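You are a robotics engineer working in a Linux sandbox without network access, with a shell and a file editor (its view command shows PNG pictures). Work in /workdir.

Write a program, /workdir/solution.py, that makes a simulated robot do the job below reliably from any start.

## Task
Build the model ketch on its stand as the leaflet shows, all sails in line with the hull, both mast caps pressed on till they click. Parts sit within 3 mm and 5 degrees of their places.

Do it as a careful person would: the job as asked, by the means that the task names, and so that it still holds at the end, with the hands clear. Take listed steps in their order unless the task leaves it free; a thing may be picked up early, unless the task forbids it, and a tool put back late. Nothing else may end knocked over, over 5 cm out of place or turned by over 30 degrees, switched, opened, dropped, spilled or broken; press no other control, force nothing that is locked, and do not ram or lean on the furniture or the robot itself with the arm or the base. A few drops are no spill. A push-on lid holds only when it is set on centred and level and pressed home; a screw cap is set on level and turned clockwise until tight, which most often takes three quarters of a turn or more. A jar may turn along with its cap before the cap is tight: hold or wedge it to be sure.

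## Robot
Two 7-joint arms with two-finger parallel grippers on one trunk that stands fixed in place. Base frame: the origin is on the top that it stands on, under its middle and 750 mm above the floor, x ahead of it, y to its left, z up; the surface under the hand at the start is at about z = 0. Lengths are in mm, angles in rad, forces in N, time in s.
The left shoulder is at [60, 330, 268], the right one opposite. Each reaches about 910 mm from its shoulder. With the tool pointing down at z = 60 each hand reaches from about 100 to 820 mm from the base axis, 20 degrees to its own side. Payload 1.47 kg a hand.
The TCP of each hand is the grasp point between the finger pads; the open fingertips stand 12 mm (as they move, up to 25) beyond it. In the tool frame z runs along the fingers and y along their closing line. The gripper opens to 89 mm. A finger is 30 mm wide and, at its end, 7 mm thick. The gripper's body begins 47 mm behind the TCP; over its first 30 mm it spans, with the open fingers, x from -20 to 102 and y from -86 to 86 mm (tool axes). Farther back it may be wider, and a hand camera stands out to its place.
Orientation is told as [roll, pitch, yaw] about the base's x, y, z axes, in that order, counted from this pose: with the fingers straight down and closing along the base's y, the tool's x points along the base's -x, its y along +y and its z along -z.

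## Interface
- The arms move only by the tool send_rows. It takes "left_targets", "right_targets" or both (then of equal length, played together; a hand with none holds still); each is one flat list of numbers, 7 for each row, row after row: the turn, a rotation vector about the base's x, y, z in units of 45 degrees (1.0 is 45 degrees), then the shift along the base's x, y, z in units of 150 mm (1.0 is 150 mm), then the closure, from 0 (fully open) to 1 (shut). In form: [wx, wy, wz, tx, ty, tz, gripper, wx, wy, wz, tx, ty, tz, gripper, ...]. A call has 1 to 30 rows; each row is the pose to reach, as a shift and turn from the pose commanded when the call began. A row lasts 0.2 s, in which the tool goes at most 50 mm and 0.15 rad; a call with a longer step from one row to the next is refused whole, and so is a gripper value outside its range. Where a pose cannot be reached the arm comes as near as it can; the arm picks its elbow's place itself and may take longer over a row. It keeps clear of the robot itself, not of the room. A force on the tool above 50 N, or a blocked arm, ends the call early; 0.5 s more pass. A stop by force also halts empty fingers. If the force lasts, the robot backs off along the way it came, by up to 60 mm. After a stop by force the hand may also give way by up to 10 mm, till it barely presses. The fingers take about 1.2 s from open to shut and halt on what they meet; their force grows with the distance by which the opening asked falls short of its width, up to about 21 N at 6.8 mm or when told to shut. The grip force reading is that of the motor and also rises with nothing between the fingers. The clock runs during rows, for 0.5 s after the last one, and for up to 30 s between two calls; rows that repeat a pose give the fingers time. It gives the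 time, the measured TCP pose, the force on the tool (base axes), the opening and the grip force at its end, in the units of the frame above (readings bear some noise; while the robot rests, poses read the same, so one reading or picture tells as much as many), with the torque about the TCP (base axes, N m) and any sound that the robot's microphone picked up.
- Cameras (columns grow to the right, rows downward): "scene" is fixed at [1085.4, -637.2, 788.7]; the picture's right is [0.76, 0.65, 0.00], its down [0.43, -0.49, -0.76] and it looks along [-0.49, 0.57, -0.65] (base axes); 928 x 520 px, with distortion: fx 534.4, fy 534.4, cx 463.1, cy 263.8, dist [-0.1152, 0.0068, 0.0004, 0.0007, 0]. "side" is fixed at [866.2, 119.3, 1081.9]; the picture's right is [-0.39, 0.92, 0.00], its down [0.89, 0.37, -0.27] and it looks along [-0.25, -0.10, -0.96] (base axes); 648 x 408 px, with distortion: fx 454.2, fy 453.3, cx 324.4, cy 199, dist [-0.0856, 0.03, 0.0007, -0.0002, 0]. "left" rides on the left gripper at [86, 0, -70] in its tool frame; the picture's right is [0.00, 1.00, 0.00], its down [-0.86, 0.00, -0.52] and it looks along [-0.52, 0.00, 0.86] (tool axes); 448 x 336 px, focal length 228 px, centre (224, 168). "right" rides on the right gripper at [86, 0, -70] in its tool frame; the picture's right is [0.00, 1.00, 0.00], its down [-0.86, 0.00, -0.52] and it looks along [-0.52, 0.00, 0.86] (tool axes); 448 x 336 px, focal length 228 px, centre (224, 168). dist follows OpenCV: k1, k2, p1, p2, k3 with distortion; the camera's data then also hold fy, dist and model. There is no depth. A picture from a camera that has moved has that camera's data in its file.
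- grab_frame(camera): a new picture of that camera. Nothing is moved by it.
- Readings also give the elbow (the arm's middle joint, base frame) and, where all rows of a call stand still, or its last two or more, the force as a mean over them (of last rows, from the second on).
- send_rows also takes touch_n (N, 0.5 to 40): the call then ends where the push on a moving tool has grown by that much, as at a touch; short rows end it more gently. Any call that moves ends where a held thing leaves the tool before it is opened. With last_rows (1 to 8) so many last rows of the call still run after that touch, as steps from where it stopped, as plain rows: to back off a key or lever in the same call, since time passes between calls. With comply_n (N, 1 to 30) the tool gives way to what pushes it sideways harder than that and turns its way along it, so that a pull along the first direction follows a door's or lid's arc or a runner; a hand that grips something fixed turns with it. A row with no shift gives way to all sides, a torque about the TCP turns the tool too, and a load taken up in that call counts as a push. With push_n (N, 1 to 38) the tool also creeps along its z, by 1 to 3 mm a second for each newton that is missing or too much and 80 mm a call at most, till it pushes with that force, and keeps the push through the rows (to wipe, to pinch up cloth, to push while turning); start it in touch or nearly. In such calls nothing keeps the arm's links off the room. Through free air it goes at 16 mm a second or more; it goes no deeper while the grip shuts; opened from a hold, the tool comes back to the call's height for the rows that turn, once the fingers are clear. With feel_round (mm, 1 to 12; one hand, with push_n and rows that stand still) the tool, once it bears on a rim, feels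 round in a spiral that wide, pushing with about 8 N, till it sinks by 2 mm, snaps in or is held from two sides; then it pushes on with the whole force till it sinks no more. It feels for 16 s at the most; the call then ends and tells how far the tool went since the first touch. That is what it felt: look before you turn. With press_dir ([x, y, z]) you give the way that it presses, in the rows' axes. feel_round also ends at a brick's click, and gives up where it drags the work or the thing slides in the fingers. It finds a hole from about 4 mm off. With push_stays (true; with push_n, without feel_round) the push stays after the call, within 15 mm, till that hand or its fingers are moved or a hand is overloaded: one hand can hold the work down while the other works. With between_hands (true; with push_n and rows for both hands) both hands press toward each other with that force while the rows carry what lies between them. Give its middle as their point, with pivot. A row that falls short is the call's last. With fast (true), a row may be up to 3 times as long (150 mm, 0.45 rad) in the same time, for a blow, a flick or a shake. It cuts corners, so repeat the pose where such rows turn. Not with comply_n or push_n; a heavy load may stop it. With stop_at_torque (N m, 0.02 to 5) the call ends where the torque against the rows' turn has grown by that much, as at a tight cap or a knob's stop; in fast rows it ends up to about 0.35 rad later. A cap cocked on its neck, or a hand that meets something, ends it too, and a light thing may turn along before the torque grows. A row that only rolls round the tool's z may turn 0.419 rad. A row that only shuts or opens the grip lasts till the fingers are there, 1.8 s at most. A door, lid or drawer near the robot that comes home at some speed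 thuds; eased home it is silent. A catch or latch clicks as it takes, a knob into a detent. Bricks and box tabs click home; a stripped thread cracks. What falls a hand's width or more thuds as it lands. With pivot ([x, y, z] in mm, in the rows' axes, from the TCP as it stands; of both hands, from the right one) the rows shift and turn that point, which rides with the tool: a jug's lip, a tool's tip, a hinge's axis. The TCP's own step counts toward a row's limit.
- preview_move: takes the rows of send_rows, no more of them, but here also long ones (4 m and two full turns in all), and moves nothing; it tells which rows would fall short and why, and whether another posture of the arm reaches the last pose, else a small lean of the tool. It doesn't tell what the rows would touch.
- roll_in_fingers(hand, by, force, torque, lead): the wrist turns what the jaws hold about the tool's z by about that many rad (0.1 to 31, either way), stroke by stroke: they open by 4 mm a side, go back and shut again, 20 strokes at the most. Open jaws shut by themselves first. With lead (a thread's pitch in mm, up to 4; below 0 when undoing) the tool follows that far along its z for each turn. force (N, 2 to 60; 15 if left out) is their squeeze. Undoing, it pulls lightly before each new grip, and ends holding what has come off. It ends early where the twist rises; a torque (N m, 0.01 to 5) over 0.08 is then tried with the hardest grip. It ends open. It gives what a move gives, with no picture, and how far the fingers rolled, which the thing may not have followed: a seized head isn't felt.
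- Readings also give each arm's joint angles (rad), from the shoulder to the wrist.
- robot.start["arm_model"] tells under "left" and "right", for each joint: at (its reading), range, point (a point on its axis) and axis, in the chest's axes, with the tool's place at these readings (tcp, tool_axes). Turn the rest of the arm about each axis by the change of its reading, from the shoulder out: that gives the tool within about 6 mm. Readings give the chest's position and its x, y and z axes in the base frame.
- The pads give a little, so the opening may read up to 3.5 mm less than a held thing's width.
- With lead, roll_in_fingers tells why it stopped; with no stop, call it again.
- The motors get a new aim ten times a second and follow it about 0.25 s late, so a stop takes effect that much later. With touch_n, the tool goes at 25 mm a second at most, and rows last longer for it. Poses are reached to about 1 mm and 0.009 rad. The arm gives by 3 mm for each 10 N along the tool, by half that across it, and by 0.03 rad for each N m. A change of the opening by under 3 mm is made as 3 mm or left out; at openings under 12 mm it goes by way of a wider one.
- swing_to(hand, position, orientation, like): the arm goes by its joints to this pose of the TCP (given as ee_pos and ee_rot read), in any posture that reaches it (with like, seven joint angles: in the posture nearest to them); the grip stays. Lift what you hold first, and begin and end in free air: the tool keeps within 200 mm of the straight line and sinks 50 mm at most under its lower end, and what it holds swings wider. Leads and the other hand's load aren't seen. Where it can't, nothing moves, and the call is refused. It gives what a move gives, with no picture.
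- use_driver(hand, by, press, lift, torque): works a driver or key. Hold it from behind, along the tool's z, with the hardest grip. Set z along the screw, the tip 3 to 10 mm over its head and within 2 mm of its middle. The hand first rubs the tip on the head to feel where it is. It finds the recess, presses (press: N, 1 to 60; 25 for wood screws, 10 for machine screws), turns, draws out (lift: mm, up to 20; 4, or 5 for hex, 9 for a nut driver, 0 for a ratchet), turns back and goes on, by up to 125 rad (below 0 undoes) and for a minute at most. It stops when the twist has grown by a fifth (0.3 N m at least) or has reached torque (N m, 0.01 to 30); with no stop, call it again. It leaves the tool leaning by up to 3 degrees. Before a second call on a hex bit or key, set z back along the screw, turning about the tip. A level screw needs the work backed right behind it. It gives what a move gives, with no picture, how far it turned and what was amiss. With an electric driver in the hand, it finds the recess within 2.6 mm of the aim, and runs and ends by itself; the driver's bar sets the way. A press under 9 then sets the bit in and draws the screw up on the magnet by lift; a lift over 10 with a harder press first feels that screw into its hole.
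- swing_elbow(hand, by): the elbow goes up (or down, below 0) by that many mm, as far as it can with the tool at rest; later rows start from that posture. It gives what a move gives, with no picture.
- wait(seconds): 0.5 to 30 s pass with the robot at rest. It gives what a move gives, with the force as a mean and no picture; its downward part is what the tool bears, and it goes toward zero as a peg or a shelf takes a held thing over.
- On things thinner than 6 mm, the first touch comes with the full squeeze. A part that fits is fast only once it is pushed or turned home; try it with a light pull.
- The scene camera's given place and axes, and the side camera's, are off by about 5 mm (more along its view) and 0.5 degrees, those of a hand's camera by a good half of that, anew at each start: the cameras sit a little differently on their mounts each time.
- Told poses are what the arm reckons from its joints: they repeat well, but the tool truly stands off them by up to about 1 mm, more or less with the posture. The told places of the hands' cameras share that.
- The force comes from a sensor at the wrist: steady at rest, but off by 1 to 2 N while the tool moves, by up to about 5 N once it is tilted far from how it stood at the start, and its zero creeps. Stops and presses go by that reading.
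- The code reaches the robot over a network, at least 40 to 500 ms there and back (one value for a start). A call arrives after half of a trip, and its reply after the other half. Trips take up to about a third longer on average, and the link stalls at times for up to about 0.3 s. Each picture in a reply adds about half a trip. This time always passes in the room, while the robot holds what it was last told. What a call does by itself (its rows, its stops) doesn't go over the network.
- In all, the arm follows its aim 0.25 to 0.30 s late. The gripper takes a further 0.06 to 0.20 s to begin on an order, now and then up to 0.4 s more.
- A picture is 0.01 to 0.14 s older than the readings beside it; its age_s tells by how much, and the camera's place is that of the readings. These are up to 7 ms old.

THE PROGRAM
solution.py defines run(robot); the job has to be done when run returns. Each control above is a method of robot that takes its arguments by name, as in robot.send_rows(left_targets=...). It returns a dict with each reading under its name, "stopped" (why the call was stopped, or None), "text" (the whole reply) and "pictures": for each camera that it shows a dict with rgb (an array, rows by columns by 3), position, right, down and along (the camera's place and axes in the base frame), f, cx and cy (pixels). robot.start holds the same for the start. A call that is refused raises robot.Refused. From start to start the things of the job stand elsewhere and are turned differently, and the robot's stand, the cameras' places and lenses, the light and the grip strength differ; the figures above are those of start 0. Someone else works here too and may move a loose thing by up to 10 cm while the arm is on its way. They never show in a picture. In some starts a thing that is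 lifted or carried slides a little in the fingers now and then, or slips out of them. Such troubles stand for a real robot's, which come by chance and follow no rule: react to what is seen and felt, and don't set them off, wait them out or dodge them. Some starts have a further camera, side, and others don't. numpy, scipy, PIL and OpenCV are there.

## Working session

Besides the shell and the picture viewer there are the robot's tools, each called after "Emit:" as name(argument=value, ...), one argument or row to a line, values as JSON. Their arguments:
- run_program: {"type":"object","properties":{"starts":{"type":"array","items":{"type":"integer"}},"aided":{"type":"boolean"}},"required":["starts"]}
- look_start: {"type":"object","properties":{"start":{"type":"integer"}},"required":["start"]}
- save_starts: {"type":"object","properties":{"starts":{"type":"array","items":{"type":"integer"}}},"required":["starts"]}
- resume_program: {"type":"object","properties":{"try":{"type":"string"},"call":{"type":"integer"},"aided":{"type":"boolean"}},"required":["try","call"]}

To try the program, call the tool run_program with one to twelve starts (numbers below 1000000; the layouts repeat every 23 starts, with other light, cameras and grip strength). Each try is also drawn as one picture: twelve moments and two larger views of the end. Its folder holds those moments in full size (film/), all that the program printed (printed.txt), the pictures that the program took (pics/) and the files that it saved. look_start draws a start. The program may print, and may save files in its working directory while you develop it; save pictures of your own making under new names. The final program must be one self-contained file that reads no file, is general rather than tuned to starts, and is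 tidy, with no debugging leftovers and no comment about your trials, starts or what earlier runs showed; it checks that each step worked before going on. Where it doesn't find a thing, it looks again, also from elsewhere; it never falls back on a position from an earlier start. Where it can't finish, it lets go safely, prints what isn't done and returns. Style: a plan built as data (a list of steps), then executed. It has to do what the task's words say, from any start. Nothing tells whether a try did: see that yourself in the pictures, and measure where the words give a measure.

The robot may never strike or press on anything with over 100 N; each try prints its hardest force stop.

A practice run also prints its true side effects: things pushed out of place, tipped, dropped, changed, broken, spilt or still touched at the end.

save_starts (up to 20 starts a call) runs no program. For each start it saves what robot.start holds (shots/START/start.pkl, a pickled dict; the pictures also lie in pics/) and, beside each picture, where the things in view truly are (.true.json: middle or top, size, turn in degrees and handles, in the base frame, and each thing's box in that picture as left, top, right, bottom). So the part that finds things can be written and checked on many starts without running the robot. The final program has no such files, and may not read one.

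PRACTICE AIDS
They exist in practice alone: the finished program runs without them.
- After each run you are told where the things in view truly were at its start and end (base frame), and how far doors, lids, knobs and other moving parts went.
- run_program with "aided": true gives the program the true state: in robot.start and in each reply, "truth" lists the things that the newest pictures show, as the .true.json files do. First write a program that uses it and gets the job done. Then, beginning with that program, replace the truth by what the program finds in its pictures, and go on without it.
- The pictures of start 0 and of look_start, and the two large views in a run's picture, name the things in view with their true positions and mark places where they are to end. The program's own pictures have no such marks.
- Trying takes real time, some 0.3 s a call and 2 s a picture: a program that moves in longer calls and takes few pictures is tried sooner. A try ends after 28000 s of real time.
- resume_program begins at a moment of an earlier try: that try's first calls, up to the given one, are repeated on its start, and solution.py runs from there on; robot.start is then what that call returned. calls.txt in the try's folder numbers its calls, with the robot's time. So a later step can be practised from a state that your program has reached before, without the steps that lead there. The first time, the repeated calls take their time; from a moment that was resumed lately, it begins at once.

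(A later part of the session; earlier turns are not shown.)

```bash
cd /workdir; cat dev/p5_arm.py dev/p6_plan.py dev/p7_find.py
```

```text
# ---------------------------------------------------------------- the arms

UPPER_ARM, FOREARM, FOREARM_KINK, WRIST_OFFSET, HAND_LENGTH = 297.7, 351.3, np.radians(12.75), 76.0, 246.8
FULL_OPENING = 88.8


def dot(u, v):
    return (u * v).sum(-1, keepdims=True)


class Posture:
    """How an arm with its elbow up stands at tool poses (one, or an array of them)."""

    def __init__(self, shoulder, poses):
        axis = poses[..., :3, 2]
        self.shoulder = shoulder
        self.hub = poses[..., :3, 3] - HAND_LENGTH * axis
        forearm = unit(self.hub - shoulder) * (1, 1, 0)
        for _ in range(6):
            out = unit(forearm - axis * dot(forearm, axis))
            self.wrist = self.hub - WRIST_OFFSET * out
            ahead = unit(self.wrist - shoulder)
            span = dot(self.wrist - shoulder, ahead)
            up = unit(EZ - ahead * ahead[..., 2:])
            along = (UPPER_ARM ** 2 - FOREARM ** 2 + span ** 2) / (2 * span)
            self.elbow = shoulder + ahead * along + up * np.sqrt((UPPER_ARM ** 2 - along ** 2).clip(0))
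            chord = unit(self.wrist - self.elbow)
            forearm = chord * np.cos(FOREARM_KINK) + unit(chord * dot(up, chord) - up) * np.sin(FOREARM_KINK)
        self.span = span[..., 0]
        self.bend = np.degrees(np.arccos(dot(forearm, axis).clip(-1, 1)))[..., 0]
        x = poses[..., :3, 0]
        self.wind = np.degrees(np.arctan2(dot(np.cross(out, x), axis), dot(out, x)))[..., 0]
        self.roll = np.degrees(np.arccos(dot(unit(np.cross(forearm, axis)), np.cross(up, ahead)).clip(-1, 1)))[..., 0]

    def possible(self, slack=0):
        return ((self.span < 636 + slack) & (self.span > 230 - slack) & (self.bend > 18 - slack) & (self.bend < 160 + slack)
                & (self.roll < 95 + slack))

    @property
    def strain(self):
        """A cost that grows toward the arm's limits, and is infinite beyond them."""
        cost = ((self.span - 590).clip(0) / 25) ** 2 + ((np.abs(self.wind) - 125).clip(0) / 20) ** 2
        cost += ((40 - self.bend).clip(0) / 15) ** 2 + (self.roll / 60) ** 2
        return np.where(self.possible() & (np.abs(self.wind) < 162), cost, np.inf)


def closure_for(opening):
    return float(np.clip(1 - opening / FULL_OPENING, 0, 1))


class Arm:
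    """One arm with its gripper and its camera."""

    def __init__(self, robot, side):
        self.robot, self.side = robot, side
        joint = robot.start["arm_model"][side]["point"][0]
        self.shoulder = np.asarray(robot.start["chest position"]) + joint
        self.offset = np.zeros(3)  # what its told places lack
        self.read(robot.start)
        self.aim = self.pose  # the pose last commanded, from which rows count
        self.closure = closure_for(self.opening)
        self.mount = Body(inv(self.pose) @ camera_pose(robot.start["pictures"][side]))
        self.held = None

    def read(self, reply):
        def reading(name):
            return np.asarray(reply[f"{self.side}_{name}"], float)

        self.pose = shift(*reading("ee_pos") + self.offset)
        self.pose[:3, :3] = Rotation.from_euler("xyz", reading("ee_rot")).as_matrix()
        self.pose = self.pose @ TOOL_DOWN
        self.opening, self.force = float(reading("opening")), reading("ft_force")
        self.joints = reading("joint angles")
        self.wind = np.degrees(self.joints[6]) * (1 if self.side == "right" else -1)
        self.elbow, self.reply = reading("elbow"), reply

    def send(self, poses, **options):
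        """Plays up to 30 poses as rows. Tells why they were stopped, if they were."""
        rows = [[*rotvec(pose @ inv(self.aim)) * 4 / np.pi, *(pose - self.aim)[:3, 3] / 150, self.closure] for pose in poses]
        self.read(self.robot.send_rows(**{f"{self.side}_targets": np.ravel(rows).tolist()}, **options))
        astray = self.reply["stopped"] or max(gap(poses[-1], self.pose)) > 2.5
        self.aim = self.pose if astray else between(poses[-1], self.pose, 0.2)
        return self.reply["stopped"]

    def play(self, poses, **options):
        for start in range(0, len(poses), 30):
            stopped = self.send(poses[start:start + 30], **options)
            if stopped:
                return stopped
        return None

    def follow(self, waypoints, step=40.0, **options):
        """Goes through poses on straight lines."""
        poses, last = [], self.aim
        for pose in waypoints:
            distance, degrees = gap(last, pose)
            count = int(max(distance / step, degrees / 7.5)) + 1
            poses += [between(last, pose, (k + 1) / count) for k in range(count)]
            last = pose
        return self.play(poses, **options)

    def travel(self, poses):
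        """Plays a long way in pieces, and keeps the elbow up between them, since it tends to drift."""
        for start in range(0, len(poses), 8):
            sag = Posture(self.shoulder, self.pose).elbow[2] - self.elbow[2]
            if sag > 6:
                self.read(self.robot.swing_elbow(hand=self.side, by=sag + 20))
            stopped = self.follow(poses[start:start + 8])
            if stopped:
                return stopped
        return None

    def grip(self, opening):
        self.closure = closure_for(opening)
        self.send([self.aim])

    def settle(self):
        self.send([self.aim] * 2)

    def view(self, picture):
        return View(picture, self.mount, self.pose, self.side, self.opening)

    def look(self):
        self.settle()
        return self.view(self.robot.grab_frame(camera=self.side)["pictures"][self.side])


# ---------------------------------------------------------------- planning

class Setback(Exception):
    """Something did not go as planned; it may be worth another try."""


def ground(tray, points):
    """The height of the board or the table under points."""
    on_board = (np.abs(apply(inv(tray), points) - BOARD.middle)[..., :2] < BOARD.size[:2] / 2).all(-1)
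    return tray[2, 3] - BOARD_HEIGHT * ~on_board


@cache
def hand_corners(opening):
    return np.concatenate([PALM.corners] + [apply(pose, FINGER_BULK.corners) for pose in finger_poses(opening)])


class Room:
    """What stands in the way: the skins of bodies, the board, the table and the wall beside it."""

    def __init__(self, tray, bodies):
        self.tray = tray
        rim = apply(tray, np.concatenate([np.linspace(a, b, 280) for a, b in zip(BOARD.corners[4:], BOARD.corners[[5, 6, 7, 4]])]))
        points = np.concatenate([rim] + [apply(body.pose, body.shape.skin[0]) for body in bodies])
        self.points = points[np.argsort(points[:, 2])]
        self.tall = self.points[self.points[:, 2] > 60][::6]

    def near(self, corners):
        low, high = corners.min(0) - FAR, corners.max(0) + FAR
        points = self.points[np.searchsorted(self.points[:, 2], low[2]):]
        points = points[(points[:, 0] > low[0]) & (points[:, 0] < high[0])]
        return points[(points[:, 1] > low[1]) & (points[:, 1] < high[1]) & (points[:, 2] < high[2])]

    def bounds(self, corners):
        return min((corners[:, 2] - ground(self.tray, corners)).min(), WALL - (corners[:, 1] - self.tray[1, 3]).max())

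    def clearance(self, pose, shape):
        corners = apply(pose, shape.corners)
        return min(self.bounds(corners), shape.distance(apply(inv(pose), self.near(corners))))

    def hand_clearance(self, tool, opening):
        corners = apply(tool, hand_corners(opening))
        return min(self.bounds(corners), hand_distance(apply(inv(tool), self.near(corners)), opening))

    def arm_clearance(self, shoulder, tools):
        posture = Posture(shoulder, tools)
        least = FAR
        joints = (np.broadcast_to(shoulder, posture.hub.shape), posture.elbow, posture.wrist, posture.hub)
        for starts, ends, radius in zip(joints, joints[1:], (60, 52, 42)):
            for a, b in zip(starts, ends):
                points = self.tall[np.searchsorted(self.tall[:, 2], min(a[2], b[2]) - radius - FAR):] - a
                if len(points):
                    along = (points @ (b - a) / ((b - a) @ (b - a))).clip(0, 1)
                    least = min(least, np.linalg.norm(points - along[:, None] * (b - a), axis=1).min() - radius)
        return least


def hand_distance(points, opening):
    """How near points, given in the tool's frame, come to the hand. The palm is given a wider berth."""
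    folded = points[np.abs(points[:, 0]) < 18 + FAR]
    folded[:, 1] = np.abs(folded[:, 1])
    least = FINGER_BULK.distance(folded - (0, opening / 2, finger_tip(opening)))
    return least if least < 0 else min(least, PALM.distance(points) - 2)


def leg(shoulder, start, end, wind):
    """Poses on a straight line, with the last joint turning evenly so that it never passes its stop."""
    winds = Posture(shoulder, np.array([start, end])).wind
    winds[0] += 360 * np.round((wind - winds[0]) / 360)
    lean = align(start[:3, 2], end[:3, 2])
    count = int(max(gap(start, end)[0] / 18, abs(winds[1] - winds[0]) / 3.5, gap(start, end)[1] / 3.5)) + 1
    shares = np.arange(1, count + 1) / count
    poses = np.array([turn(rotvec(lean) * s) @ start for s in shares])
    poses[:, :3, 3] = start[:3, 3] + (end[:3, 3] - start[:3, 3]) * shares[:, None]
    rolls = winds[0] + (winds[1] - winds[0]) * shares - Posture(shoulder, poses).wind
    return [pose @ turn(EZ, roll) for pose, roll in zip(poses, rolls)], winds[1]


def route(arm, goal, room, opening):
    """A free way for the hand and what it holds, as a list of legs; None if there is none."""
    def clearance(pose):
        load = room.clearance(pose @ arm.held.pose, arm.held.shape) if arm.held else FAR
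        return min(load, room.hand_clearance(pose, opening))

    def raised(pose, height):
        pose = shift(z=max(0, height - pose[2, 3])) @ pose
        inward = unit((arm.shoulder - pose[:3, 3]) * (1, 1, 0))
        for _ in range(15):
            if Posture(arm.shoulder, pose).span < 632:
                break
            pose = shift(*10 * inward) @ pose
        return pose

    def detours():
        yield []
        for height in range(int(min(arm.pose[2, 3], goal[2, 3])) + 40, 520, 40):
            yield [raised(arm.pose, height), raised(goal, height)]
        dice = np.random.default_rng(0)
        for _ in range(150):
            height, aside = dice.uniform(200, 480), dice.normal(0, 60, (2, 3)) * (1, 1, 0)
            yield [raised(shift(*move) @ pose, height) for move, pose in zip(aside, (arm.pose, goal))]

    ends = [(pose, clearance(pose)) for pose in (arm.pose, goal)]
    links = min(5, room.arm_clearance(arm.shoulder, np.array([arm.pose, goal]))) - 1
    for vias in detours():
        legs, last, wind = [], arm.pose, arm.wind
        for stop in [*vias, goal]:
            if max(gap(last, stop)) > 0.01 or stop is goal:
                poses, wind = leg(arm.shoulder, last, stop, wind)
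                legs.append(poses)
                last = stop
        poses = np.concatenate(legs)
        if not Posture(arm.shoulder, poses[2:]).possible(8).all() or room.arm_clearance(arm.shoulder, poses[::2]) < links:
            continue
        if all(clearance(pose) >= min(15, *(c - 1 + 0.2 * max(0, gap(pose, end)[0] - 50) for end, c in ends)) for pose in poses):
            return legs
    return None


def stack(function, values):
    return np.array([function(value) for value in values])


@cache
def grasps_of(kind):
    """Every way to hold a part: the tool's pose in the part's frame, the pinch and a cost."""
    found = []
    for pinch in kind.pinches:
        frame = shift(*pinch.point) @ align(EY, pinch.across) @ TOOL_DOWN
        for flip, lean, skew in itertools.product((0, 180), np.arange(-150, 151, 7.5), kind.skews):
            turned = frame @ turn(EZ, flip) @ turn(EY, lean) @ turn(EX, skew)
            for depth, offset in itertools.product((16, 12, 9, 7, 5.5, 4, 3), (0, -5, 5, -10, 10)):
                bite = depth - pinch.width / 2 * abs(np.sin(np.radians(skew)))
                if bite >= 3:
                    cost = pinch.cost + abs(skew) / 3 + (offset / 8) ** 2 + (max(0, 13 - bite) / 5) ** 2
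                    found.append((turned @ shift(offset, 0, depth - finger_tip(pinch.width)), pinch, cost))
    poses, pinches, costs = zip(*found)
    return np.array(poses), pinches, np.array(costs)


@dataclass
class Transfer:
    """How one arm takes a part from where it is to where it is to go."""
    arm: Arm
    pinch: Pinch
    grasp: np.ndarray  # the tool in the part's frame
    first: np.ndarray  # the like pose of the part that is taken as its own, from its present one
    last: np.ndarray  # the like pose that it is brought to, from the goal
    opening: float
    cost: float


class Station:
    """One end of a transfer: the costs of holding a part at a pose with each grasp and each like turn."""

    def __init__(self, arm, room, kind, pose, travel, grasps, widths, spares):
        self.arm, self.room, self.kind, self.pose, self.travel = arm, room, kind, pose, travel
        self.grasps, self.widths, self.spares = grasps, widths, spares
        self.turns = stack(lambda k: turn(EZ, 360 * k / kind.symmetry), range(kind.symmetry))
        self.costs = np.full((len(grasps), len(self.turns)), np.inf)
        self.openings = {}
        tips = np.stack([np.c_[np.full(len(widths), x), y * widths / 2, finger_tip(widths)] for x in (-15.5, 15.5) for y in (-1, 1)], 1)
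        for k, like in enumerate(self.turns):
            tools = pose @ like @ grasps
            tilt = np.degrees(np.arccos(-tools[:, 2, 2].clip(-1, 1)))
            good = np.flatnonzero(tilt < 70)
            corners = tips[good] @ tools[good, :3, :3].transpose(0, 2, 1) + tools[good, None, :3, 3]
            height = (corners[..., 2] - ground(room.tray, corners)).min(1)
            good = good[height >= 0.8]
            drawn = tools[good]
            drawn[:, :3, 3] += travel
            strain = np.maximum(Posture(arm.shoulder, tools[good]).strain, Posture(arm.shoulder, drawn).strain)
            self.costs[good, k] = strain + (tilt[good] / 35) ** 2

    def examine(self, g, k):
        """Adds to a cost what it lacks for want of room. Tells whether that was still to do."""
        if (g, k) in self.openings:
            return False
        tool, width = self.pose @ self.turns[k] @ self.grasps[g], self.widths[g]
        backs = [tool @ shift(z=-back) for back in (0, 15, 35, BACK_OFF)]
        draws = [shift(*self.travel * s) @ tool for s in np.linspace(0, 1, int(np.linalg.norm(self.travel) / 20) + 2)[1:]]
        draws.append(shift(z=10) @ draws[-1])
        extra, self.openings[g, k] = np.inf, None
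        for spare, cost in self.spares:
            opening, least = min(FULL_OPENING, max(14, width + spare)), FAR
            for pose, jaws in [(tool, width), *[(p, opening) for p in backs], *[(p, width) for p in draws]]:
                least = min(least, self.room.hand_clearance(pose, jaws))
                if least < 0.8:
                    break
            if least >= 0.8 and cost + (max(0, 4 - least) / 2.2) ** 2 < extra:
                extra, self.openings[g, k] = cost + (max(0, 4 - least) / 2.2) ** 2, opening
        if extra < np.inf:
            poses = np.array(backs + draws)
            links = self.room.arm_clearance(self.arm.shoulder, poses)
            extra += ((FAR - links) / 15) ** 2 if links > 0 and Posture(self.arm.shoulder, poses).possible().all() else np.inf
        self.costs[g, k] += extra
        return True


BACK_OFF = 60.0
WALL = 740.0
TAKING, LEAVING = ((18, 0), (9, 1)), ((9, 0),)


def drawing(kind, pose, distance):
    """The shift that takes a part at a pose out of its seat."""
    return -pose[:3, :3] @ kind.way * distance


def plan_transfer(arm, room, kind, pose, lift, goal, entry, limit):
    """The cheapest way for an arm to bring a part from a pose to a goal; None if there is none below the limit."""
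    grasps, pinches, costs = grasps_of(kind)
    widths, costs, checked = np.array([pinch.width for pinch in pinches]), costs.copy(), set()
    take = Station(arm, room, kind, pose, EZ * lift, grasps, widths, TAKING)
    leave = Station(arm, room, kind, goal, entry, grasps, widths, LEAVING)
    totals = costs + take.costs.min(1) + leave.costs.min(1)
    while True:
        g = totals.argmin()
        i, j = take.costs[g].argmin(), leave.costs[g].argmin()
        if totals[g] >= limit:
            return None
        if g not in checked:
            checked.add(g)
            own = apply(inv(grasps[g]), kind.shape.skin[0])
            if hand_distance(own, widths[g] + 6) < 1:
                costs[g] = np.inf
        elif not (take.examine(g, i) or leave.examine(g, j)):
            return Transfer(arm, pinches[g], grasps[g], take.turns[i], leave.turns[j], take.openings[g, i], totals[g])
        totals[g] = costs[g] + take.costs[g].min() + leave.costs[g].min()


def viewpoints(arm, target, distance, earlier):
    """Tool poses that aim the camera at a point, with their costs; directions taken earlier are shunned."""
    choices = list(itertools.product(range(0, 360, 30), (-15, 0, 15, 30, 45), (1, 1.3, 1.7, 2.2)))
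    poses = stack(lambda c: turn(EZ, c[0]) @ turn(EY, c[1]) @ TOOL_DOWN, choices)
    cameras, scales = poses @ arm.mount.pose, np.array(choices)[:, 2]
    poses[:, :3, 3] = target - cameras[:, :3, 2] * distance * scales[:, None] - cameras[:, :3, 3]
    posture = Posture(arm.shoulder, poses)
    costs = posture.strain + 4 * (scales - 1) + np.abs(posture.wind - arm.wind) / 150 + 3 * (1 + cameras[:, 2, 2])
    costs += np.linalg.norm(poses[:, :3, 3] - arm.pose[:3, 3], axis=1) / 300
    for eye in earlier:
        costs += 6 * (1 - np.degrees(np.arccos((cameras[:, :3, 2] @ unit(target - eye)).clip(-1, 1))) / 45).clip(0)
    return poses, costs


# ---------------------------------------------------------------- finding things

def find_tray(view):
    tray = Body(None, TRAY)
    seeds = [shift(x, y, BOARD_HEIGHT) @ turn(EZ, a)
             for x in range(400, 701, 100) for y in range(-250, 251, 100) for a in range(70, 111, 2)]
    best = [pose for _, pose in sweep(tray, [view], (), seeds, (50, 50, 0), 1.7)[:4]]
    score = seek(tray, [view], (), best, (8, 8, 0), (5, 5, 0.5, 0.2, 0.2, 1), 4)
    note(f"tray {score:.2f} {tray.pose[:3, 3].round(1)}")
    return tray.pose


def find_leaflet(views, tray):
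    leaflet = Body(None, LEAFLET)
    seeds = [tray @ shift(x, y, -BOARD_HEIGHT) @ turn(EZ, a)
             for x in (-100, 0, 100) for y in (150, 250) for a in range(-114, -65, 2)]
    best = [pose for _, pose in sweep(leaflet, views, (), seeds, (50, 50, 0), 1.4)[:4]]
    score = seek(leaflet, views, (), best, (8, 8, 0), (5, 5, 0.5, 0.2, 0.2, 1), 4)
    note(f"leaflet {score:.2f} {leaflet.pose[:3, 3].round(1)}")
    return leaflet.pose
```

```bash
cd /workdir; cat dev/p8_job.py
```

```text
# ---------------------------------------------------------------- the job

@dataclass
class Step:
    """A part, what it goes onto, and where on that."""
    part: str
    kind: str
    parent: str
    seat: tuple


PLAN = [
    Step("red hull", "red hull", "stand", (0, 0, 30)),
    Step("blue hull", "blue hull", "red hull", (0, 0, 47)),
    Step("rudder", "rudder", "blue hull", (-143, 0, -2)),
    Step("bowsprit", "bowsprit", "blue hull", (120, 0, 4.2)),
    Step("cask", "cask", "blue hull", (-29, 0, 0)),
    Step("hatch", "hatch", "blue hull", (76, 0, 0)),
    Step("dinghy", "dinghy", "blue hull", (13, 0, 0)),
    Step("cabin", "cabin", "blue hull", (-62, 0, 0)),
    Step("lifebuoy", "lifebuoy", "cabin", (0, 0, 19.4)),
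    Step("short mast", "short mast", "blue hull", (-95, 0, 0)),
    Step("long mast", "long mast", "blue hull", (50, 0, 0)),
    Step("small sail", "small sail", "short mast", (0, 0, 24)),
    Step("large sail", "large sail", "long mast", (0, 0, 24)),
    Step("topsail", "topsail", "long mast", (0, 0, 118)),
    Step("foresail", "foresail", "blue hull", (103, 0, 0)),
    Step("main cap", "cap", "long mast", (0, 0, 184)),
    Step("mizzen cap", "cap", "short mast", (0, 0, 108)),
]

RESTING = (3, 3, 0.7, 1, 1, 3)  # how far a part that stands somewhere may be off, in mm and degrees
HELD = (0.8, 0.3, 0.6, 0.8, 1.0, 0.8)
HOME_HEIGHT = 340.0
SURVEY = ((-330, 40), (-350, -150), (-120, -170), (-100, 20), (130, 20), (130, -170), (370, -150), (350, 40))
PROBES = np.array([(r * np.cos(a), r * np.sin(a)) for r, n in ((1.5, 4), (2.8, 8)) for a in np.arange(n) * 2 * np.pi / n])
SEEN = 0.3  # the agreement from which a part counts as seen


@dataclass(eq=False)
class Part(Body):
    kind: Kind = None
    parent: Body = None
    seat: np.ndarray = None
    built: bool = False


def middle_of(body):
    return apply(body.pose, body.shape.middle)


class Job:
    def __init__(self, robot):
        self.robot = robot
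        self.arms = [Arm(robot, side) for side in ("left", "right")]
        self.views = [arm.view(robot.start["pictures"][arm.side]) for arm in self.arms]
        self.stand, self.board, self.holders, self.leaflet = (
            Body(None, shape, name) for shape, name in
            ((STAND, "stand"), (BOARD, "board"), (HOLDERS, "holders"), (LEAFLET, "leaflet")))
        self.parts = {}
        for step in PLAN:
            kind = KINDS[step.kind]
            self.parts[step.part] = Part(None, kind.shape, step.part, kind=kind, seat=shift(*step.seat),
                                         parent=self.parts.get(step.parent, self.stand))

    # ---- what is where

    def bodies(self, *but):
        """All that stands in a known place."""
        known = [self.stand, self.holders, self.leaflet, *self.parts.values()]
        return [b for b in known if b.pose is not None and b.carrier is None and b not in but]

    def room(self, arm, *but):
        return Room(self.board.pose, self.bodies(*but) + [Body(self.home(other), PALM) for other in self.arms if other is not arm])

    def goal(self, part):
        """Where a part belongs. On a mast it follows the mast's lean, but stays in line with the hull."""
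        pose = part.parent.pose
        if part.parent is not self.stand and part.parent.kind.symmetry == ROUND:
            keel = part.parent.parent.pose
            pose = shift(*pose[:3, 3] - keel[:3, 3]) @ about(keel[:3, 3], align(keel[:3, 2], pose[:3, 2])) @ keel
        return pose @ part.seat

    def error(self, part):
        """How far a part is from its place, in mm and degrees."""
        goal, count = self.goal(part), part.kind.symmetry
        distance = np.linalg.norm(middle_of(part) - apply(goal, part.shape.middle))
        if count == ROUND:
            return distance, angle(part.pose[:3, 2], goal[:3, 2])
        return distance, min(gap(part.pose, goal @ turn(EZ, 360 * k / count))[1] for k in range(count))

    # ---- moving and looking

    @staticmethod
    def home(arm):
        side = np.sign(arm.shoulder[1])
        return shift(390, 420 * side, HOME_HEIGHT) @ turn(EZ, 90 * side) @ TOOL_DOWN

    def move(self, arm, goal, opening=None):
        """Brings a hand to a pose by a free way, once the other one is out of the way."""
        for other in self.arms:
            if other is not arm and gap(other.pose, self.home(other))[0] > 20:
                self.travel(other, self.home(other))
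        self.travel(arm, goal, opening)

    def travel(self, arm, goal, opening=None):
        room = self.room(arm)
        wide = arm.opening if opening is None else max(opening, arm.opening)
        legs = route(arm, goal, room, wide)
        if legs is None:
            raise Setback("no free way")
        for k, poses in enumerate(legs):
            if opening is not None and k == len(legs) // 2:
                arm.closure = closure_for(opening)
            stopped = arm.travel(poses[1:-1:2] + poses[-1:])
            if stopped:
                raise Setback(f"stopped on the way: {stopped}")
        if gap(arm.pose, goal)[0] > 3 and (arm.follow([goal]) or gap(arm.pose, goal)[0] > 3):
            raise Setback("the arm falls short")

    def look(self, arm):
        self.views.append(arm.look())
        return self.views[-1]

    def look_at(self, body, distance, earlier=(), arms=None, opening=80):
        """Takes a picture of a body from a free place with a clear view, away from the earlier views."""
        target, blockers, found = middle_of(body), self.bodies(body), []
        sample = body.shape.skin[0][::max(1, len(body.shape.skin[0]) // 40)]
        for arm in arms or self.arms:
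            poses, costs = viewpoints(arm, target, distance, [view.pose[:3, 3] for view in earlier])
            costs += any(gap(other.pose, self.home(other))[0] > 20 for other in self.arms if other is not arm)
            costs += np.linalg.norm(target - arm.shoulder) / 100
            room, best = self.room(arm), np.inf
            for k in np.argsort(costs):
                if costs[k] >= best:
                    break
                if room.hand_clearance(poses[k], FULL_OPENING) >= 12 and room.arm_clearance(arm.shoulder, poses[k:k + 1]) > 10:
                    eye = (poses[k] @ arm.mount.pose)[:3, 3]
                    cost = costs[k] + 8 * obscured(eye, apply(body.pose, sample), blockers).mean()
                    found.append((cost, arm, poses[k]))
                    best = min(best, cost)
        if not found:
            raise Setback(f"no view of the {body.name}")
        _, arm, pose = min(found, key=first)
        self.move(arm, pose, opening)
        return self.look(arm)

    def inspect(self, body, count=2, arms=None):
        views = []
        for _ in range(count):
            views.append(self.look_at(body, 135 + 0.8 * body.shape.radius, views, arms))
        return views

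    def overview(self, camera="scene"):
        picture = self.robot.grab_frame(camera=camera)["pictures"][camera]
        return View(picture, Body(camera_pose(picture)))

    # ---- getting ready

    def get_ready(self):
        for arm in self.arms:
            arm.follow([shift(z=max(0, HOME_HEIGHT - arm.pose[2, 3])) @ arm.pose])
            arm.travel(leg(arm.shoulder, arm.pose, self.home(arm), arm.wind)[0][::-2][::-1])
        overview = self.overview()
        self.set_tray(find_tray(overview))
        self.leaflet.pose = find_leaflet([overview], self.board.pose)
        self.survey()
        for arm in self.arms:
            self.fit_fingers(arm)
        tray = Body(self.board.pose, TRAY)
        track(tray, self.views, (), (5, 5, 1, 0.1, 0.1, 1), (25, 25, 0), [(0, 0, a) for a in (-1, 0, 1)])
        self.set_tray(tray.pose)
        self.calibrate()
        fit([(overview, tray)], {overview.mount: (8, 8, 8, 0.7, 0.7, 0.7)}, (), (10, 8, 6, 4, 3, 2))
        self.leaflet.pose = find_leaflet([overview], self.board.pose)
        self.find_parts()

    def set_tray(self, pose):
        """Takes the tray to lie flat on the table at a pose, with the parts that come in holders in them."""
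        pose = shift(*pose[:2, 3], BOARD_HEIGHT) @ turn(EZ, heading(pose))
        self.stand.pose = self.board.pose = self.holders.pose = pose
        for part in self.parts.values():
            if part.kind.holder is not None:
                part.pose = pose @ part.kind.holder

    def survey(self):
        """Looks down on the tray and round it. The fingers stand differently each time, for the cameras' calibration."""
        views = []
        for (x, y), opening in zip(SURVEY, itertools.cycle((30, 55, FULL_OPENING, 70))):
            spot = Body(self.board.pose @ shift(x, y), CAP, "tray")
            views.append(self.look_at(spot, 330, opening=opening))
        return views

    def fit_fingers(self, arm):
        """Corrects the camera's place on the hand by where it sees the fingers."""
        terms = [(view, finger) for view in self.views if view.side == arm.side for finger in fingers_of(view)]
        for reach, step, blur in ((8, 1.0, 1.5), (1.6, 0.4, 0)):
            shifts = grid([reach] * 3, step)
            arm.mount.pose = shift(*-shifts[agreement(terms, (), shifts, blur).argmax()]) @ arm.mount.pose
        fit(terms, {arm.mount: (2, 2, 2, 0.3, 0.3, 0.3)}, reaches=(3, 2, 2))

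    def calibrate(self):
        """Fits each camera's mount from views all round the stand, and brings both arms to agree on where that is."""
        stands = []
        for arm in self.arms:
            self.inspect(self.stand, 4, [arm])
            views, stand = [view for view in self.views if view.side == arm.side], Body(self.stand.pose, STAND)
            terms = [(view, body) for view in views for body in [stand, *fingers_of(view)]]
            fit(terms, {stand: (2, 2, 1, 0.1, 0.1, 0.5), arm.mount: (1, 1, 1, 0.35, 0.35, 0.35)}, self.bodies(self.stand), (5, 4, 3, 2, 2))
            stands.append(stand.pose)
        self.set_tray(between(*stands, 0.5))
        for arm, stand in zip(self.arms, stands):
            arm.offset = (self.stand.pose - stand)[:3, 3]
            arm.pose = arm.aim = shift(*arm.offset) @ arm.pose
            note(f"offset {arm.offset.round(1)}")

    # ---- one part

    def locate(self, part):
        """Looks closely at a part and fits it; searches for it if it is not where it was."""
        views = self.inspect(part)
        score = track(part, views, self.bodies(part), RESTING, (6, 6, 0), [(0, 0, a) for a in range(-32, 33, 4)])
        note(f"  located {part.name} {score:.2f}", part)
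        if score < SEEN:
            self.search(part, views)
        return views

    def choose(self, part):
        kind, goal, best = part.kind, self.goal(part), None
        for arm in sorted(self.arms, key=lambda arm: np.linalg.norm(arm.shoulder - part.pose[:3, 3])):
            best = plan_transfer(arm, self.room(arm, part), kind, part.pose, kind.draw + 20, goal,
                                 drawing(kind, goal, kind.entry + 3), best.cost if best else 25) or best
        if best is None:
            raise Setback("no grasp serves")
        return best

    def take(self, part, transfer, views):
        arm, pinch = transfer.arm, transfer.pinch
        part.pose = part.pose @ transfer.first
        self.move(arm, part.pose @ transfer.grasp @ shift(z=-BACK_OFF), transfer.opening)
        if abs(arm.opening - transfer.opening) > 2:
            arm.grip(transfer.opening)
        hover = self.look(arm)
        blockers = self.bodies(part)
        track(part, [hover], blockers, (1, 1, 0.5, 0.5, 0.5, 0.7), (3, 3, 0))
        score = agreement([(hover, part)], blockers)[0]
        note(f"  hover {score:.2f}", part)
        if score < SEEN:
            raise Setback("it is no longer there")
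        tool = part.pose @ transfer.grasp
        arm.follow([tool @ shift(z=-finger_tip(pinch.width) - 20)])
        if arm.follow([tool], touch_n=5) and gap(arm.pose, tool)[0] > 2:
            arm.follow([tool @ shift(z=-BACK_OFF)])
            raise Setback("the fingers met something")
        around = self.look(arm)
        fit([(hover, part), (around, part)], {part: (1, 1, 1, 0.5, 0.5, 0.7)}, blockers, (3, 2, 2))
        note("  around", part)
        arm.grip(0)
        note(f"  gripped {arm.opening} force {arm.force}")
        if abs(arm.opening - pinch.width) > 2.5 + 0.05 * pinch.width:
            arm.grip(transfer.opening)
            arm.follow([tool @ shift(z=-BACK_OFF)])
            raise Setback("the grip missed")
        held = inv(arm.pose) @ part.pose
        point, across = apply(held, pinch.point), held[:3, :3] @ pinch.across
        if len(part.kind.skews) == 1:
            held = about(point, align(across, EY * np.sign(across[1]))) @ held
        part.pose, part.carrier, arm.held = shift(y=-point[1]) @ held, arm.side, part
        arm.follow([shift(z=part.kind.draw + 20) @ arm.aim], step=12)
        self.check_hold(arm, [self.look(arm)])

    def check_hold(self, arm, views):
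        part = arm.held
        before = part.pose
        score = track(part, views, self.bodies(), HELD, (8, 0, 8), [(0, a, 0) for a in (-8, 0, 8)])
        d = part.pose @ inv(before)
        note(f"  held {score:.2f} opening {arm.opening} moved {(middle_of(part) - apply(before, part.shape.middle)).round(1)} {np.degrees(rotvec(d)).round(1)} force {arm.force}")

    def riders(self, body):
        built = [part for part in self.parts.values() if part.built and part.parent is body]
        return built + [rider for part in built for rider in self.riders(part)]

    def fit_seat(self, part, views):
        """Fits what a part goes onto; all that is built on that goes along."""
        parent, before = part.parent, part.parent.pose
        blockers = [*self.bodies(parent), part]
        if parent.pivot:
            turns = [(a, b, 0) for a in (-2, -1, 0, 1, 2) for b in (-2, -1, 0, 1, 2)]
            score = track(parent, views, blockers, (0.7, 0.7, 0.7, 1, 1, 0), (0, 0, 0), turns)
        else:
            score = track(parent, views, blockers, (1, 1, 0.7, 0.5, 0.3, 0.3), (6, 6, 0), [(0, 0, a) for a in (-1, 0, 1)])
        note(f"  seat {score:.2f} moved {(apply(parent.pose, part.seat[:3, 3]) - apply(before, part.seat[:3, 3])).round(1)} {np.degrees(rotvec(parent.pose @ inv(before))).round(1)}")
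        if score < 0.2:
            parent.pose = before
        for rider in self.riders(parent):
            rider.pose = parent.pose @ inv(before) @ rider.pose

    def beside(self, arm, pose):
        """A free pose to one side of a given one, from which the camera sees past what the hand holds."""
        room = self.room(arm)
        wide = 20 + arm.held.shape.size[1] * 0.7
        for rise, aside in itertools.product((10, 30, 60), (wide, -wide)):
            other = shift(z=rise) @ pose @ shift(y=aside)
            if (min(room.hand_clearance(other, arm.opening), room.clearance(other @ arm.held.pose, arm.held.shape)) > 8
                    and Posture(arm.shoulder, other).possible() and room.arm_clearance(arm.shoulder, other[None]) > 5):
                return other
        return None

    def feed(self, arm, tool, way, kind):
        """Feeds what the hand holds to a pose along a way. It gives way to the sides, and feels round where it is stopped."""
        arm.settle()
        free, aside, left = arm.force, np.zeros(3), (tool - arm.aim)[:3, 3] @ way
        probes = iter(PROBES @ align(EZ, way)[:3, :2].T)
        for _ in range(60):
            step = 2.0 if left > kind.entry - 5 or left < 5 else min(12, left - 3)
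            arm.follow([shift(*aside - way * (left - step)) @ tool], **({"touch_n": 3} if step > 3 else {}))
            against = (free - arm.force) @ way
            across = arm.force - free + against * way
            sideways = np.linalg.norm(across)
            left = (tool - arm.pose)[:3, 3] @ way
            if sideways > 0.5 or against > 0.5 or left < 0:
                note(f"    left {left:.1f} against {against:.1f} across {across.round(1)} aside {aside.round(1)} {arm.reply['stopped'] and 'stop'}")
            if left < (1.3 if against > kind.firm else -2):
                return True
            if against <= kind.firm:
                aside += unit(across) * np.clip(0.5 * sideways - 0.15, 0, 0.7)
                continue
            aside = aside + 0.9 * unit(across) if sideways > 0.3 + 0.12 * against else next(probes, None)
            if aside is None or np.linalg.norm(aside) > 5:
                return False
            left += 1
            arm.follow([shift(*-way * (1 + 0.3 * against)) @ arm.aim, shift(*aside - way * left) @ tool])
        return False

    def put(self, arm, like):
        part, kind = arm.held, arm.held.kind

        def tool(back):
            goal = self.goal(part) @ like
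            return shift(*drawing(kind, goal, back)) @ goal @ inv(part.pose)

        views = []
        for rise in (10, 10, 1):
            pose = shift(z=rise) @ tool(kind.entry + 3)
            other = pose if views else self.beside(arm, pose)
            self.move(arm, shift(z=30) @ pose if other is None else other)
            views.append(self.look(arm))
            self.check_hold(arm, views[-1:])
            self.fit_seat(part, views)
        way = -drawing(kind, self.goal(part), 1)
        arm.follow([tool(kind.entry + 2)])
        note(f"  fed {self.feed(arm, tool(0), way, kind)}")
        arm.follow([shift(*-way * 0.3) @ arm.aim])
        self.look(arm)
        note(f"  rel {(inv(self.goal(part)) @ arm.pose @ part.pose)[:3, 3].round(1)}")
        arm.grip(max(14, arm.opening + 9))
        part.pose, part.carrier, arm.held = arm.pose @ part.pose, None, None
        arm.follow([arm.aim @ shift(z=-BACK_OFF)], step=15)
        return self.look(arm)

    def verify(self, part, view):
        views = [view, self.look_at(part, 135 + 0.8 * part.shape.radius, [view])]
        self.fit_seat(part, views)
        score = track(part, views, self.bodies(part), (1.5, 1.5, 1.5, 2, 2, 2), (4, 4, 4))
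        d = inv(self.goal(part)) @ part.pose
        note(f"  placed {score:.2f} error {np.round(self.error(part), 1)} rel {d[:3, 3].round(1)}", part)

    def build(self, step):
        part = self.parts[step.part]
        views = self.locate(part)
        transfer = self.choose(part)
        tool = part.pose @ transfer.first @ transfer.grasp
        note(f"  plan {transfer.arm.side} cost {transfer.cost:.1f} tilt {angle(tool[:3, 2], -EZ):.0f} grasp {transfer.grasp[:3, 3].round(1)} z {transfer.grasp[:3, 2].round(2)} x {transfer.grasp[:3, 0].round(2)} open {transfer.opening}")
        self.take(part, transfer, views)
        self.verify(part, self.put(transfer.arm, transfer.last))
        part.built = True
        if "mast" in step.kind:
            part.pivot = (0, 0, 12)
```

```bash
cd /workdir; cat dev/d1.py dev/x.py dev/b.sh dev/show.py dev/devlib.py; cat dev/t4.py dev/t12.py dev/t10.py
```

```text
# ======== development harness
import pickle, time, os, traceback
DEV=dict(truth={},meta=[],t0=time.time(),job=None,calls=0)
TN={"red hull":"red lower hull","blue hull":"blue upper hull","cask":"water cask","hatch":"fore hatch","cabin":"deck cabin","main cap":"mast cap","mizzen cap":"mast cap"}
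def note(text,part=None):
    extra=''
    if part is not None and part.pose is not None and part.carrier is None:
        extra=' at %s hd %.1f tilt %.1f'%(middle_of(part).round(1),heading(part.pose),angle(part.pose[:3,2],EZ))
        t=DEV['truth'].get(TN.get(part.name,part.name))
        if t: extra+=' TRUE %s %s %s'%(t['centre'],t['yaw'],t['tilt'])
    print('[%d c%d v%d]'%(time.time()-DEV['t0'],DEV['calls'],len(DEV['meta'])),text+extra,flush=True)
class Spy:
    def __init__(s,robot): s.r=robot;s.start=robot.start;s.Refused=robot.Refused;s.see(robot.start)
    def see(s,r):
        for t in r.get('truth',[]) or []:
            if 'centre' in t: DEV['truth'][t['name']]=t
    def __getattr__(s,n):
        f=getattr(s.r,n)
        def call(**k):
            r=f(**k);DEV['calls']+=1;s.see(r)
            DEV.setdefault('log',[]).append((n,{a:b for a,b in k.items() if 'targets' not in a},{a:b for a,b in r.items() if a not in ('pictures','truth')}))
            for key in r:
                if 'sound' in key or 'heard' in key: print('   SOUND',key,r[key])
            return r
        return call
def state(job):
    return dict(arms=[(a.mount.pose.copy(),DEV['told'][a.side],a.shoulder,a.closure,a.offset) for a in job.arms],
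        bodies={b.name:(None if b.pose is None else b.pose.copy(),b.carrier,getattr(b,'built',False)) for b in [job.stand,job.board,job.holders,job.leaflet,*job.parts.values()]})
_look=Arm.look
def look(self):
    self.settle()
    picture=self.robot.grab_frame(camera=self.side)["pictures"][self.side]
    DEV['meta'].append(dict(side=self.side,tool=self.pose,open=self.opening,cam={k:(cv2.imencode('.png',v)[1] if k=='rgb' else v) for k,v in picture.items()},state=state(DEV['job']),truth=dict(DEV['truth'])))
    return self.view(picture)
Arm.look=look
def truth_pose(part):
    t=DEV['truth'][TN.get(part.name,part.name)]
    R=turn(EZ,t['yaw'])
    if part.kind is KINDS['cap']: R=R@LYING
    return shift(*t['centre'])@R@shift(*-part.shape.middle)
def dev_tray(self):
    m=DEV['truth']['long mast']['centre']
    self.stand.pose=self.board.pose=self.holders.pose=shift(round((m[0]+25)/50)*50-50,round((m[1]-395)/50)*50-15,11)@turn(EZ,90)
    self.leaflet.pose=shift(self.stand.pose[0,3]-160,self.stand.pose[1,3],0)
def dev_parts(self):
    for p in self.parts.values():
        if p.kind.holder is not None and p.name!='bowsprit': p.pose=self.stand.pose@p.kind.holder
        elif p.name=='bowsprit':
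            t=DEV['truth']['bowsprit'];p.pose=shift(*t['centre'])@turn(EZ,t['yaw']+180)@shift(*-p.shape.middle)
        elif p.name!='mizzen cap' and TN.get(p.name,p.name) in DEV['truth']: p.pose=truth_pose(p)
def dev_search(self,part,views):
    note('  SEARCH by truth'); part.pose=truth_pose(part)
    track(part,self.inspect(part),self.bodies(part),RESTING,(6,6,0))
def shoot(job,target,az,el,dist,arms=None):
    d=-np.array([np.cos(np.radians(az))*np.cos(np.radians(el)),np.sin(np.radians(az))*np.cos(np.radians(el)),np.sin(np.radians(el))]);found=[]
    for arm in arms or job.arms:
        room=job.room(arm)
        for roll in range(0,360,15):
            cam=shift(*(np.asarray(target)-d*dist))@align(EZ,d)@turn(EZ,roll+1e-6);tool=cam@inv(arm.mount.pose)
            c=float(Posture(arm.shoulder,tool).strain)
            if c<12 and room.hand_clearance(tool,88.8)>=8 and room.arm_clearance(arm.shoulder,tool[None])>10:
                found.append((c+3*(gap(arm.pose,job.home(arm))[0]<20)+gap(arm.pose,tool)[1]/90+(angle(tool[:3,2],-EZ)/40)**2,arm,tool))
    if not found: print('no shot',az,el,dist);return
    _,arm,tool=min(found,key=first)
    try: job.move(arm,tool,88.8);job.look(arm)
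    except Setback as e: print('shot failed',az,el,e)
_send=Arm.send
def send(self,poses,**o):
    before=self.pose;r=_send(self,poses,**o);DEV.setdefault('sends',[]).append((self.side,before,poses[-1],self.pose,len(poses),o,r));return r
Arm.send=send
EXTRA=None
def run(robot):
    robot=Spy(robot);states={}
    try:
        if RESUME:
            S=pickle.load(open('/workdir/runs/%s/states.pkl'%RESUME[0],'rb'))[RESUME[1]]
            st=pickle.load(open('/workdir/shots/0/start.pkl','rb'))
            robot.start={**st,**robot.start,'pictures':st['pictures']}
        job=DEV['job']=Job(robot);DEV['told']={a.side:a.mount.pose.copy() for a in job.arms}
        if RESUME:
            job.views=[]
            for a,s in zip(job.arms,S['arms']): a.mount.pose,DEV['told'][a.side],a.shoulder,a.closure,a.offset=s
            for a in job.arms: a.read(robot.wait(seconds=.5));a.aim=a.pose
            for b in [job.stand,job.board,job.holders,job.leaflet,*job.parts.values()]: b.pose,b.carrier,b.built=S['bodies'][b.name]
            DEV['calls']=S['calls']+2
            for b in job.parts.values():
                if b.built and 'mast' in b.name: b.pivot=(0,0,12)
        else: job.get_ready()
        note('ready %s %s'%(job.stand.pose[:3,3].round(1),[np.r_[(a.mount.pose-DEV['told'][a.side])[:3,3],np.degrees(rotvec(a.mount.pose@inv(DEV['told'][a.side])))].round(2) for a in job.arms]))
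        if EXTRA: EXTRA(job)
        for step in PLAN:
            if job.parts[step.part].built: continue
            if step.part==STOP: break
            job.arms[0].read(robot.wait(seconds=.5))
            states[step.part]=dict(state(job),calls=DEV['calls']);pickle.dump(states,open('states.pkl','wb'))
            note('== '+step.part)
            job.build(step)
            if job.error(job.parts[step.part])[0]>9: break
    except Exception: print(traceback.format_exc()[-700:])
    pickle.dump(DEV['meta'],open('meta.pkl','wb'));pickle.dump(DEV['log'],open('calls.pkl','wb'));pickle.dump(DEV.get('sends'),open('sends.pkl','wb'))
Job.find_parts=dev_parts;Job.search=dev_search
RESUME=('020_start16','bowsprit');STOP='main cap'
#!/bin/bash
cd /workdir/dev; ./mk.sh p[1-8]_*.py d1.py x.py
"show.py RUN 'v1,v2' 'names' [scale w h lines]"
from devlib import *
SH={'stand':STAND,'board':BOARD,'holders':HOLDERS,'leaflet':LEAFLET,**{s.part:KINDS[s.kind].shape for s in PLAN}}
def bodies_at(L,k):
    return {n:Body(p,SH[n],n,c) for n,(p,c,*_) in L[k]['state']['bodies'].items() if p is not None}
if __name__=='__main__':
    L,V=load_meta(sys.argv[1]);ks=eval('['+sys.argv[2]+']');names=sys.argv[3].split(',')
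    a=[float(x) for x in sys.argv[4:]]+[None]*5;sc=a[0] or 3;w=int(a[1] or 150);h=int(a[2] or 130);mode=a[3] if a[3] is not None else 2
    ims=[];lab=[]
    for k in ks:
        k,j=k if isinstance(k,tuple) else (k,k)
        B=bodies_at(L,j);bs=[B[n] for n in names if n in B and B[n].carrier in (None,V[k].side)]
        for lines in {2:(False,True),1:(True,),0:(False,)}[mode]:
            ims.append(overlay(V[k],bs,fingers_of(V[k]),sc,(w,h),1.25,lines));lab.append(k)
    tile(ims,int(a[4] or max(1,1800//(w*sc))),'/workdir/v/a.png',1,lab)
import pickle,sys,os,json
import numpy as np
np.set_printoptions(precision=2,suppress=True,linewidth=170)
from tile import tile
G={}
for f in ('p1_core.py','p2_parts.py','p3_view.py','p4_fit.py','p5_arm.py','p6_plan.py','p7_find.py','p8_job.py'):
    f=os.path.join(os.path.dirname(os.path.abspath(__file__)),f)
    if os.path.exists(f): exec(compile(open(f).read(),f,'exec'),globals())
def tool_of(e):
    T=np.eye(4);T[:3,:3]=e['R'];T[:3,3]=e['p'];return T@TOOL_DOWN
def load_log(path):
    L=pickle.load(open(path,'rb')); M={};told={}
    for side in ('left','right'):
        ms=[inv(tool_of(e))@camera_pose(e['cam']) for e in L if e['side']==side]
        if not ms: continue
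        m=np.eye(4);m[:3,3]=np.median([x[:3,3] for x in ms],0);m[:3,:3]=Rotation.from_matrix([x[:3,:3] for x in ms]).mean().as_matrix()
        told[side]=m;M[side]=Body(m.copy())
    V=[View(e['cam'],M[e['side']],camera_pose(e['cam'])@inv(told[e['side']]),e['side'],e.get('open',88.8)) for e in L]
    return L,V,M
def overlay(v,bodies,blockers=(),scale=3,crop=None,gain=1.0,lines=True):
    im=cv2.resize(np.clip(v.rgb[:,:,::-1]*float(gain),0,255).astype(np.uint8),None,fx=scale,fy=scale,interpolation=cv2.INTER_CUBIC)
    allp=[]
    for b in bodies:
        idx,px,n,l=v.edges(b,list(blockers)+list(bodies))
        allp.append(px)
        if lines:
          for p in (px+.5)*scale-.5:
            cv2.circle(im,(int(round(p[0])),int(round(p[1]))),1 if scale>2 else 0,(255,0,255) if b.name=='finger' else (255,255,0),-1)
    if crop:
        p=allp[0]; c=(p.min(0)+p.max(0))/2 if len(p) else v.centre
        w,h=crop; x=int(np.clip(c[0]-w/2,0,v.size[0]-w));y=int(np.clip(c[1]-h/2,0,v.size[1]-h))
        im=im[int(y*scale):int((y+h)*scale),int(x*scale):int((x+w)*scale)]
    return im
def ortho(v,T,x0,x1,y0,y1,s=5,grid=10,gain=1.0):
    "picture rectified on plane z=0 of frame T; x right, y up"
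    X,Y=np.meshgrid(np.arange(x0,x1,1/s),np.arange(y1,y0,-1/s))
    P=apply(T,np.stack([X,Y,0*X],-1))
    px=v.project(P).astype(np.float32)
    im=cv2.remap(np.clip(v.rgb[:,:,::-1]*float(gain),0,255).astype(np.uint8),px[...,0],px[...,1],cv2.INTER_CUBIC)
    o=im.copy()
    for x in range(int(np.ceil(x0/grid))*grid,int(x1),grid):
        cv2.line(o,(int((x-x0)*s),0),(int((x-x0)*s),im.shape[0]),(255,255,0),1)
        if x%(2*grid)==0: cv2.putText(im,str(x),(int((x-x0)*s)+1,10),0,.38,(0,255,0),1)
    for y in range(int(np.ceil(y0/grid))*grid,int(y1),grid):
        cv2.line(o,(0,int((y1-y)*s)),(im.shape[1],int((y1-y)*s)),(255,255,0),1)
        if y%(2*grid)==0: cv2.putText(im,str(y),(0,int((y1-y)*s)-1),0,.38,(0,255,0),1)
    return cv2.addWeighted(im,.7,o,.3,0)
def load_meta(run):
    import glob
    path=glob.glob('/workdir/runs/%s*/meta.pkl'%run)[0]
    L=pickle.load(open(path,'rb'));V=[]
    for e in L:
        cam=dict(e['cam']);cam['rgb']=cv2.imdecode(cam['rgb'],1)
        k=('left','right').index(e['side']);a=e['state']['arms'][k]
        V.append(View(cam,Body(a[0].copy()),e['tool'] if 'tool' in e else camera_pose(cam)@inv(a[1]),e['side'],e['open']))
    return L,V
def fk_points(model,q,chest=(0,0,268)):
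    P=np.array(model['point'],float);A=np.array(model['axis'],float);P=np.r_[P,[model['tcp']]]
    for j in range(7):
        T=about(P[j],turn(A[j]*(q[j]-model['at'][j])+1e-12))
        P[j+1:]=apply(T,P[j+1:]);A[j+1:]=A[j+1:]@T[:3,:3].T
    return P+chest,A
def reply_pose(r,side):
    T=shift(*r[side+'_ee_pos']);T[:3,:3]=Rotation.from_euler('xyz',r[side+'_ee_rot']).as_matrix();return T@TOOL_DOWN
from devlib import *
import time,glob
exec(open('d1.py').read())
for s in map(int,sys.argv[1:]):
    class R:
        start=pickle.load(open(f'../shots/{s}/start.pkl','rb'))
    job=Job(R());DEV['truth']={}
    for f in glob.glob(f'../shots/{s}/pics/*.true.json'):
        for t in json.load(open(f))['things']: DEV['truth'][t['name']]=t
    dev_tray(job);dev_parts(job);out=[];t0=time.time()
    for step in PLAN[:-1]:
        p=job.parts[step.part]
        if p.pose is None: out.append(p.name[:5]+':?')
        else:
          c=apply(p.pose,p.shape.corners);p.pose=shift(z=max(0,(ground(job.board.pose,c)-c[:,2]).max()))@p.pose if p.kind.holder is None else p.pose
          try:
            tr=job.choose(p); out.append('%s:%s%.0f'%(p.name[:5],tr.arm.side[0].upper(),tr.cost))
          except Setback: out.append(p.name[:5]+':XX')
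        p.pose=job.goal(p)
    print(s,job.stand.pose[:2,3],' '.join(out),'%.0fs'%(time.time()-t0),flush=True)
"t12.py RUN part : why planning fails in the last state of a run"
from devlib import *
exec(open('d1.py').read())
def job_at(run,k=-1):
    import glob
    L=pickle.load(open(glob.glob('/workdir/runs/%s*/meta.pkl'%run)[0],'rb'));S=L[k]['state']
    class R: start=pickle.load(open('../shots/0/start.pkl','rb'))
    job=Job(R())
    for a,s in zip(job.arms,S['arms']): a.mount.pose=s[0];a.pose=a.aim=job.home(a)
    for b in [job.stand,job.board,job.holders,job.leaflet,*job.parts.values()]: b.pose,b.carrier,b.built=S['bodies'][b.name]
    return job
def why(job,part,goal=None,n=400):
    kind=part.kind;goal=job.goal(part) if goal is None else goal
    grasps,pinches,costs=grasps_of(kind);widths=np.array([p.width for p in pinches])
    for arm in job.arms:
        room=job.room(arm,part)
        a=Station(arm,room,kind,part.pose,EZ*(kind.draw+20),grasps,widths,TAKING);b=Station(arm,room,kind,goal,drawing(kind,goal,kind.entry+12),grasps,widths,LEAVING)
        tot=costs+a.costs.min(1)+b.costs.min(1)
        print(arm.side,'reach take',np.isfinite(a.costs.min(1)).sum(),'leave',np.isfinite(b.costs.min(1)).sum(),'both',np.isfinite(tot).sum())
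        rows=[]
        for g in np.argsort(tot)[:n]:
            if not np.isfinite(tot[g]): break
            r=[]
            for st in (a,b):
                k=st.costs[g].argmin();tool=st.pose@st.turns[k]@grasps[g]
                r+=[room.hand_clearance(tool,widths[g]),room.hand_clearance(tool,max(14,widths[g]+9)),room.arm_clearance(arm.shoulder,tool[None])]
            rows.append((min(r),tot[g],g,r))
        for m,t,g,r in sorted(rows,key=first,reverse=True)[:4]: print('  cost %.1f'%t,grasps[g][:3,3],grasps[g][:3,2],np.round(r,1))
if __name__=='__main__':
    job=job_at(sys.argv[1]);why(job,job.parts[sys.argv[2]])
from devlib import *
import glob,time
def truth_of(s):
    T={}
    for f in glob.glob(f'../shots/{s}/pics/*.true.json'):
        for t in json.load(open(f))['things']: T[t['name']]=t
    return T
def stand_of(s):
    m=truth_of(s)['long mast']['centre']
    return shift(round((m[0]+25)/50)*50-50,round((m[1]-395)/50)*50-15,11)@turn(EZ,90)
TRAY=Shape(*BOARD.solids,*STAND.solids,spacing=6)
def sweep(body,views,poses,reach,step,blur,keep):
    shifts=grid(reach,step);tried=[]
    for body.pose in poses:
        sc=agreement([(v,body) for v in views],(),shifts,blur);tried.append((sc.max(),shift(*shifts[sc.argmax()])@body.pose))
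    return [p for _,p in sorted(tried,key=first)[-keep:]]
if __name__=='__main__':
  for s in sorted(int(x) for x in os.listdir('../shots')):
    st=pickle.load(open(f'../shots/{s}/start.pkl','rb'));P=stand_of(s);t0=time.time()
    vs=[View(st['pictures'][c],Body(camera_pose(st['pictures'][c]))) for c in ('scene',) if c in st['pictures']]
    tray=Body(None,TRAY)
    seeds=[shift(x,y,11)@turn(EZ,a) for x in range(400,701,100) for y in range(-250,251,100) for a in range(70,111,2)]
    best=sweep(tray,vs,seeds,(50,50,0),5,2.0,4)
    sc=seek(tray,vs,(),best,(8,8,0),(5,5,5,.5,.5,1),4)
    t1=time.time()
    leaf=Body(None,LEAFLET)
    best=sweep(leaf,vs,[tray.pose@shift(x,y,-11)@turn(EZ,a) for x in (-100,0,100) for y in (150,250) for a in range(-110,-69,2)],(50,50,0),4,1.5,4)
    sl=seek(leaf,vs,(),best,(8,8,0),(5,5,5,.5,.5,1),4)
    print(s,'%.2f'%sc,(tray.pose-P)[:3,3],'%.1f'%heading(tray.pose),'leaf %.2f'%sl,(leaf.pose-P)[:3,3],'%.1f'%heading(leaf.pose),'%.1f %.1f'%(t1-t0,time.time()-t1),flush=True)
```

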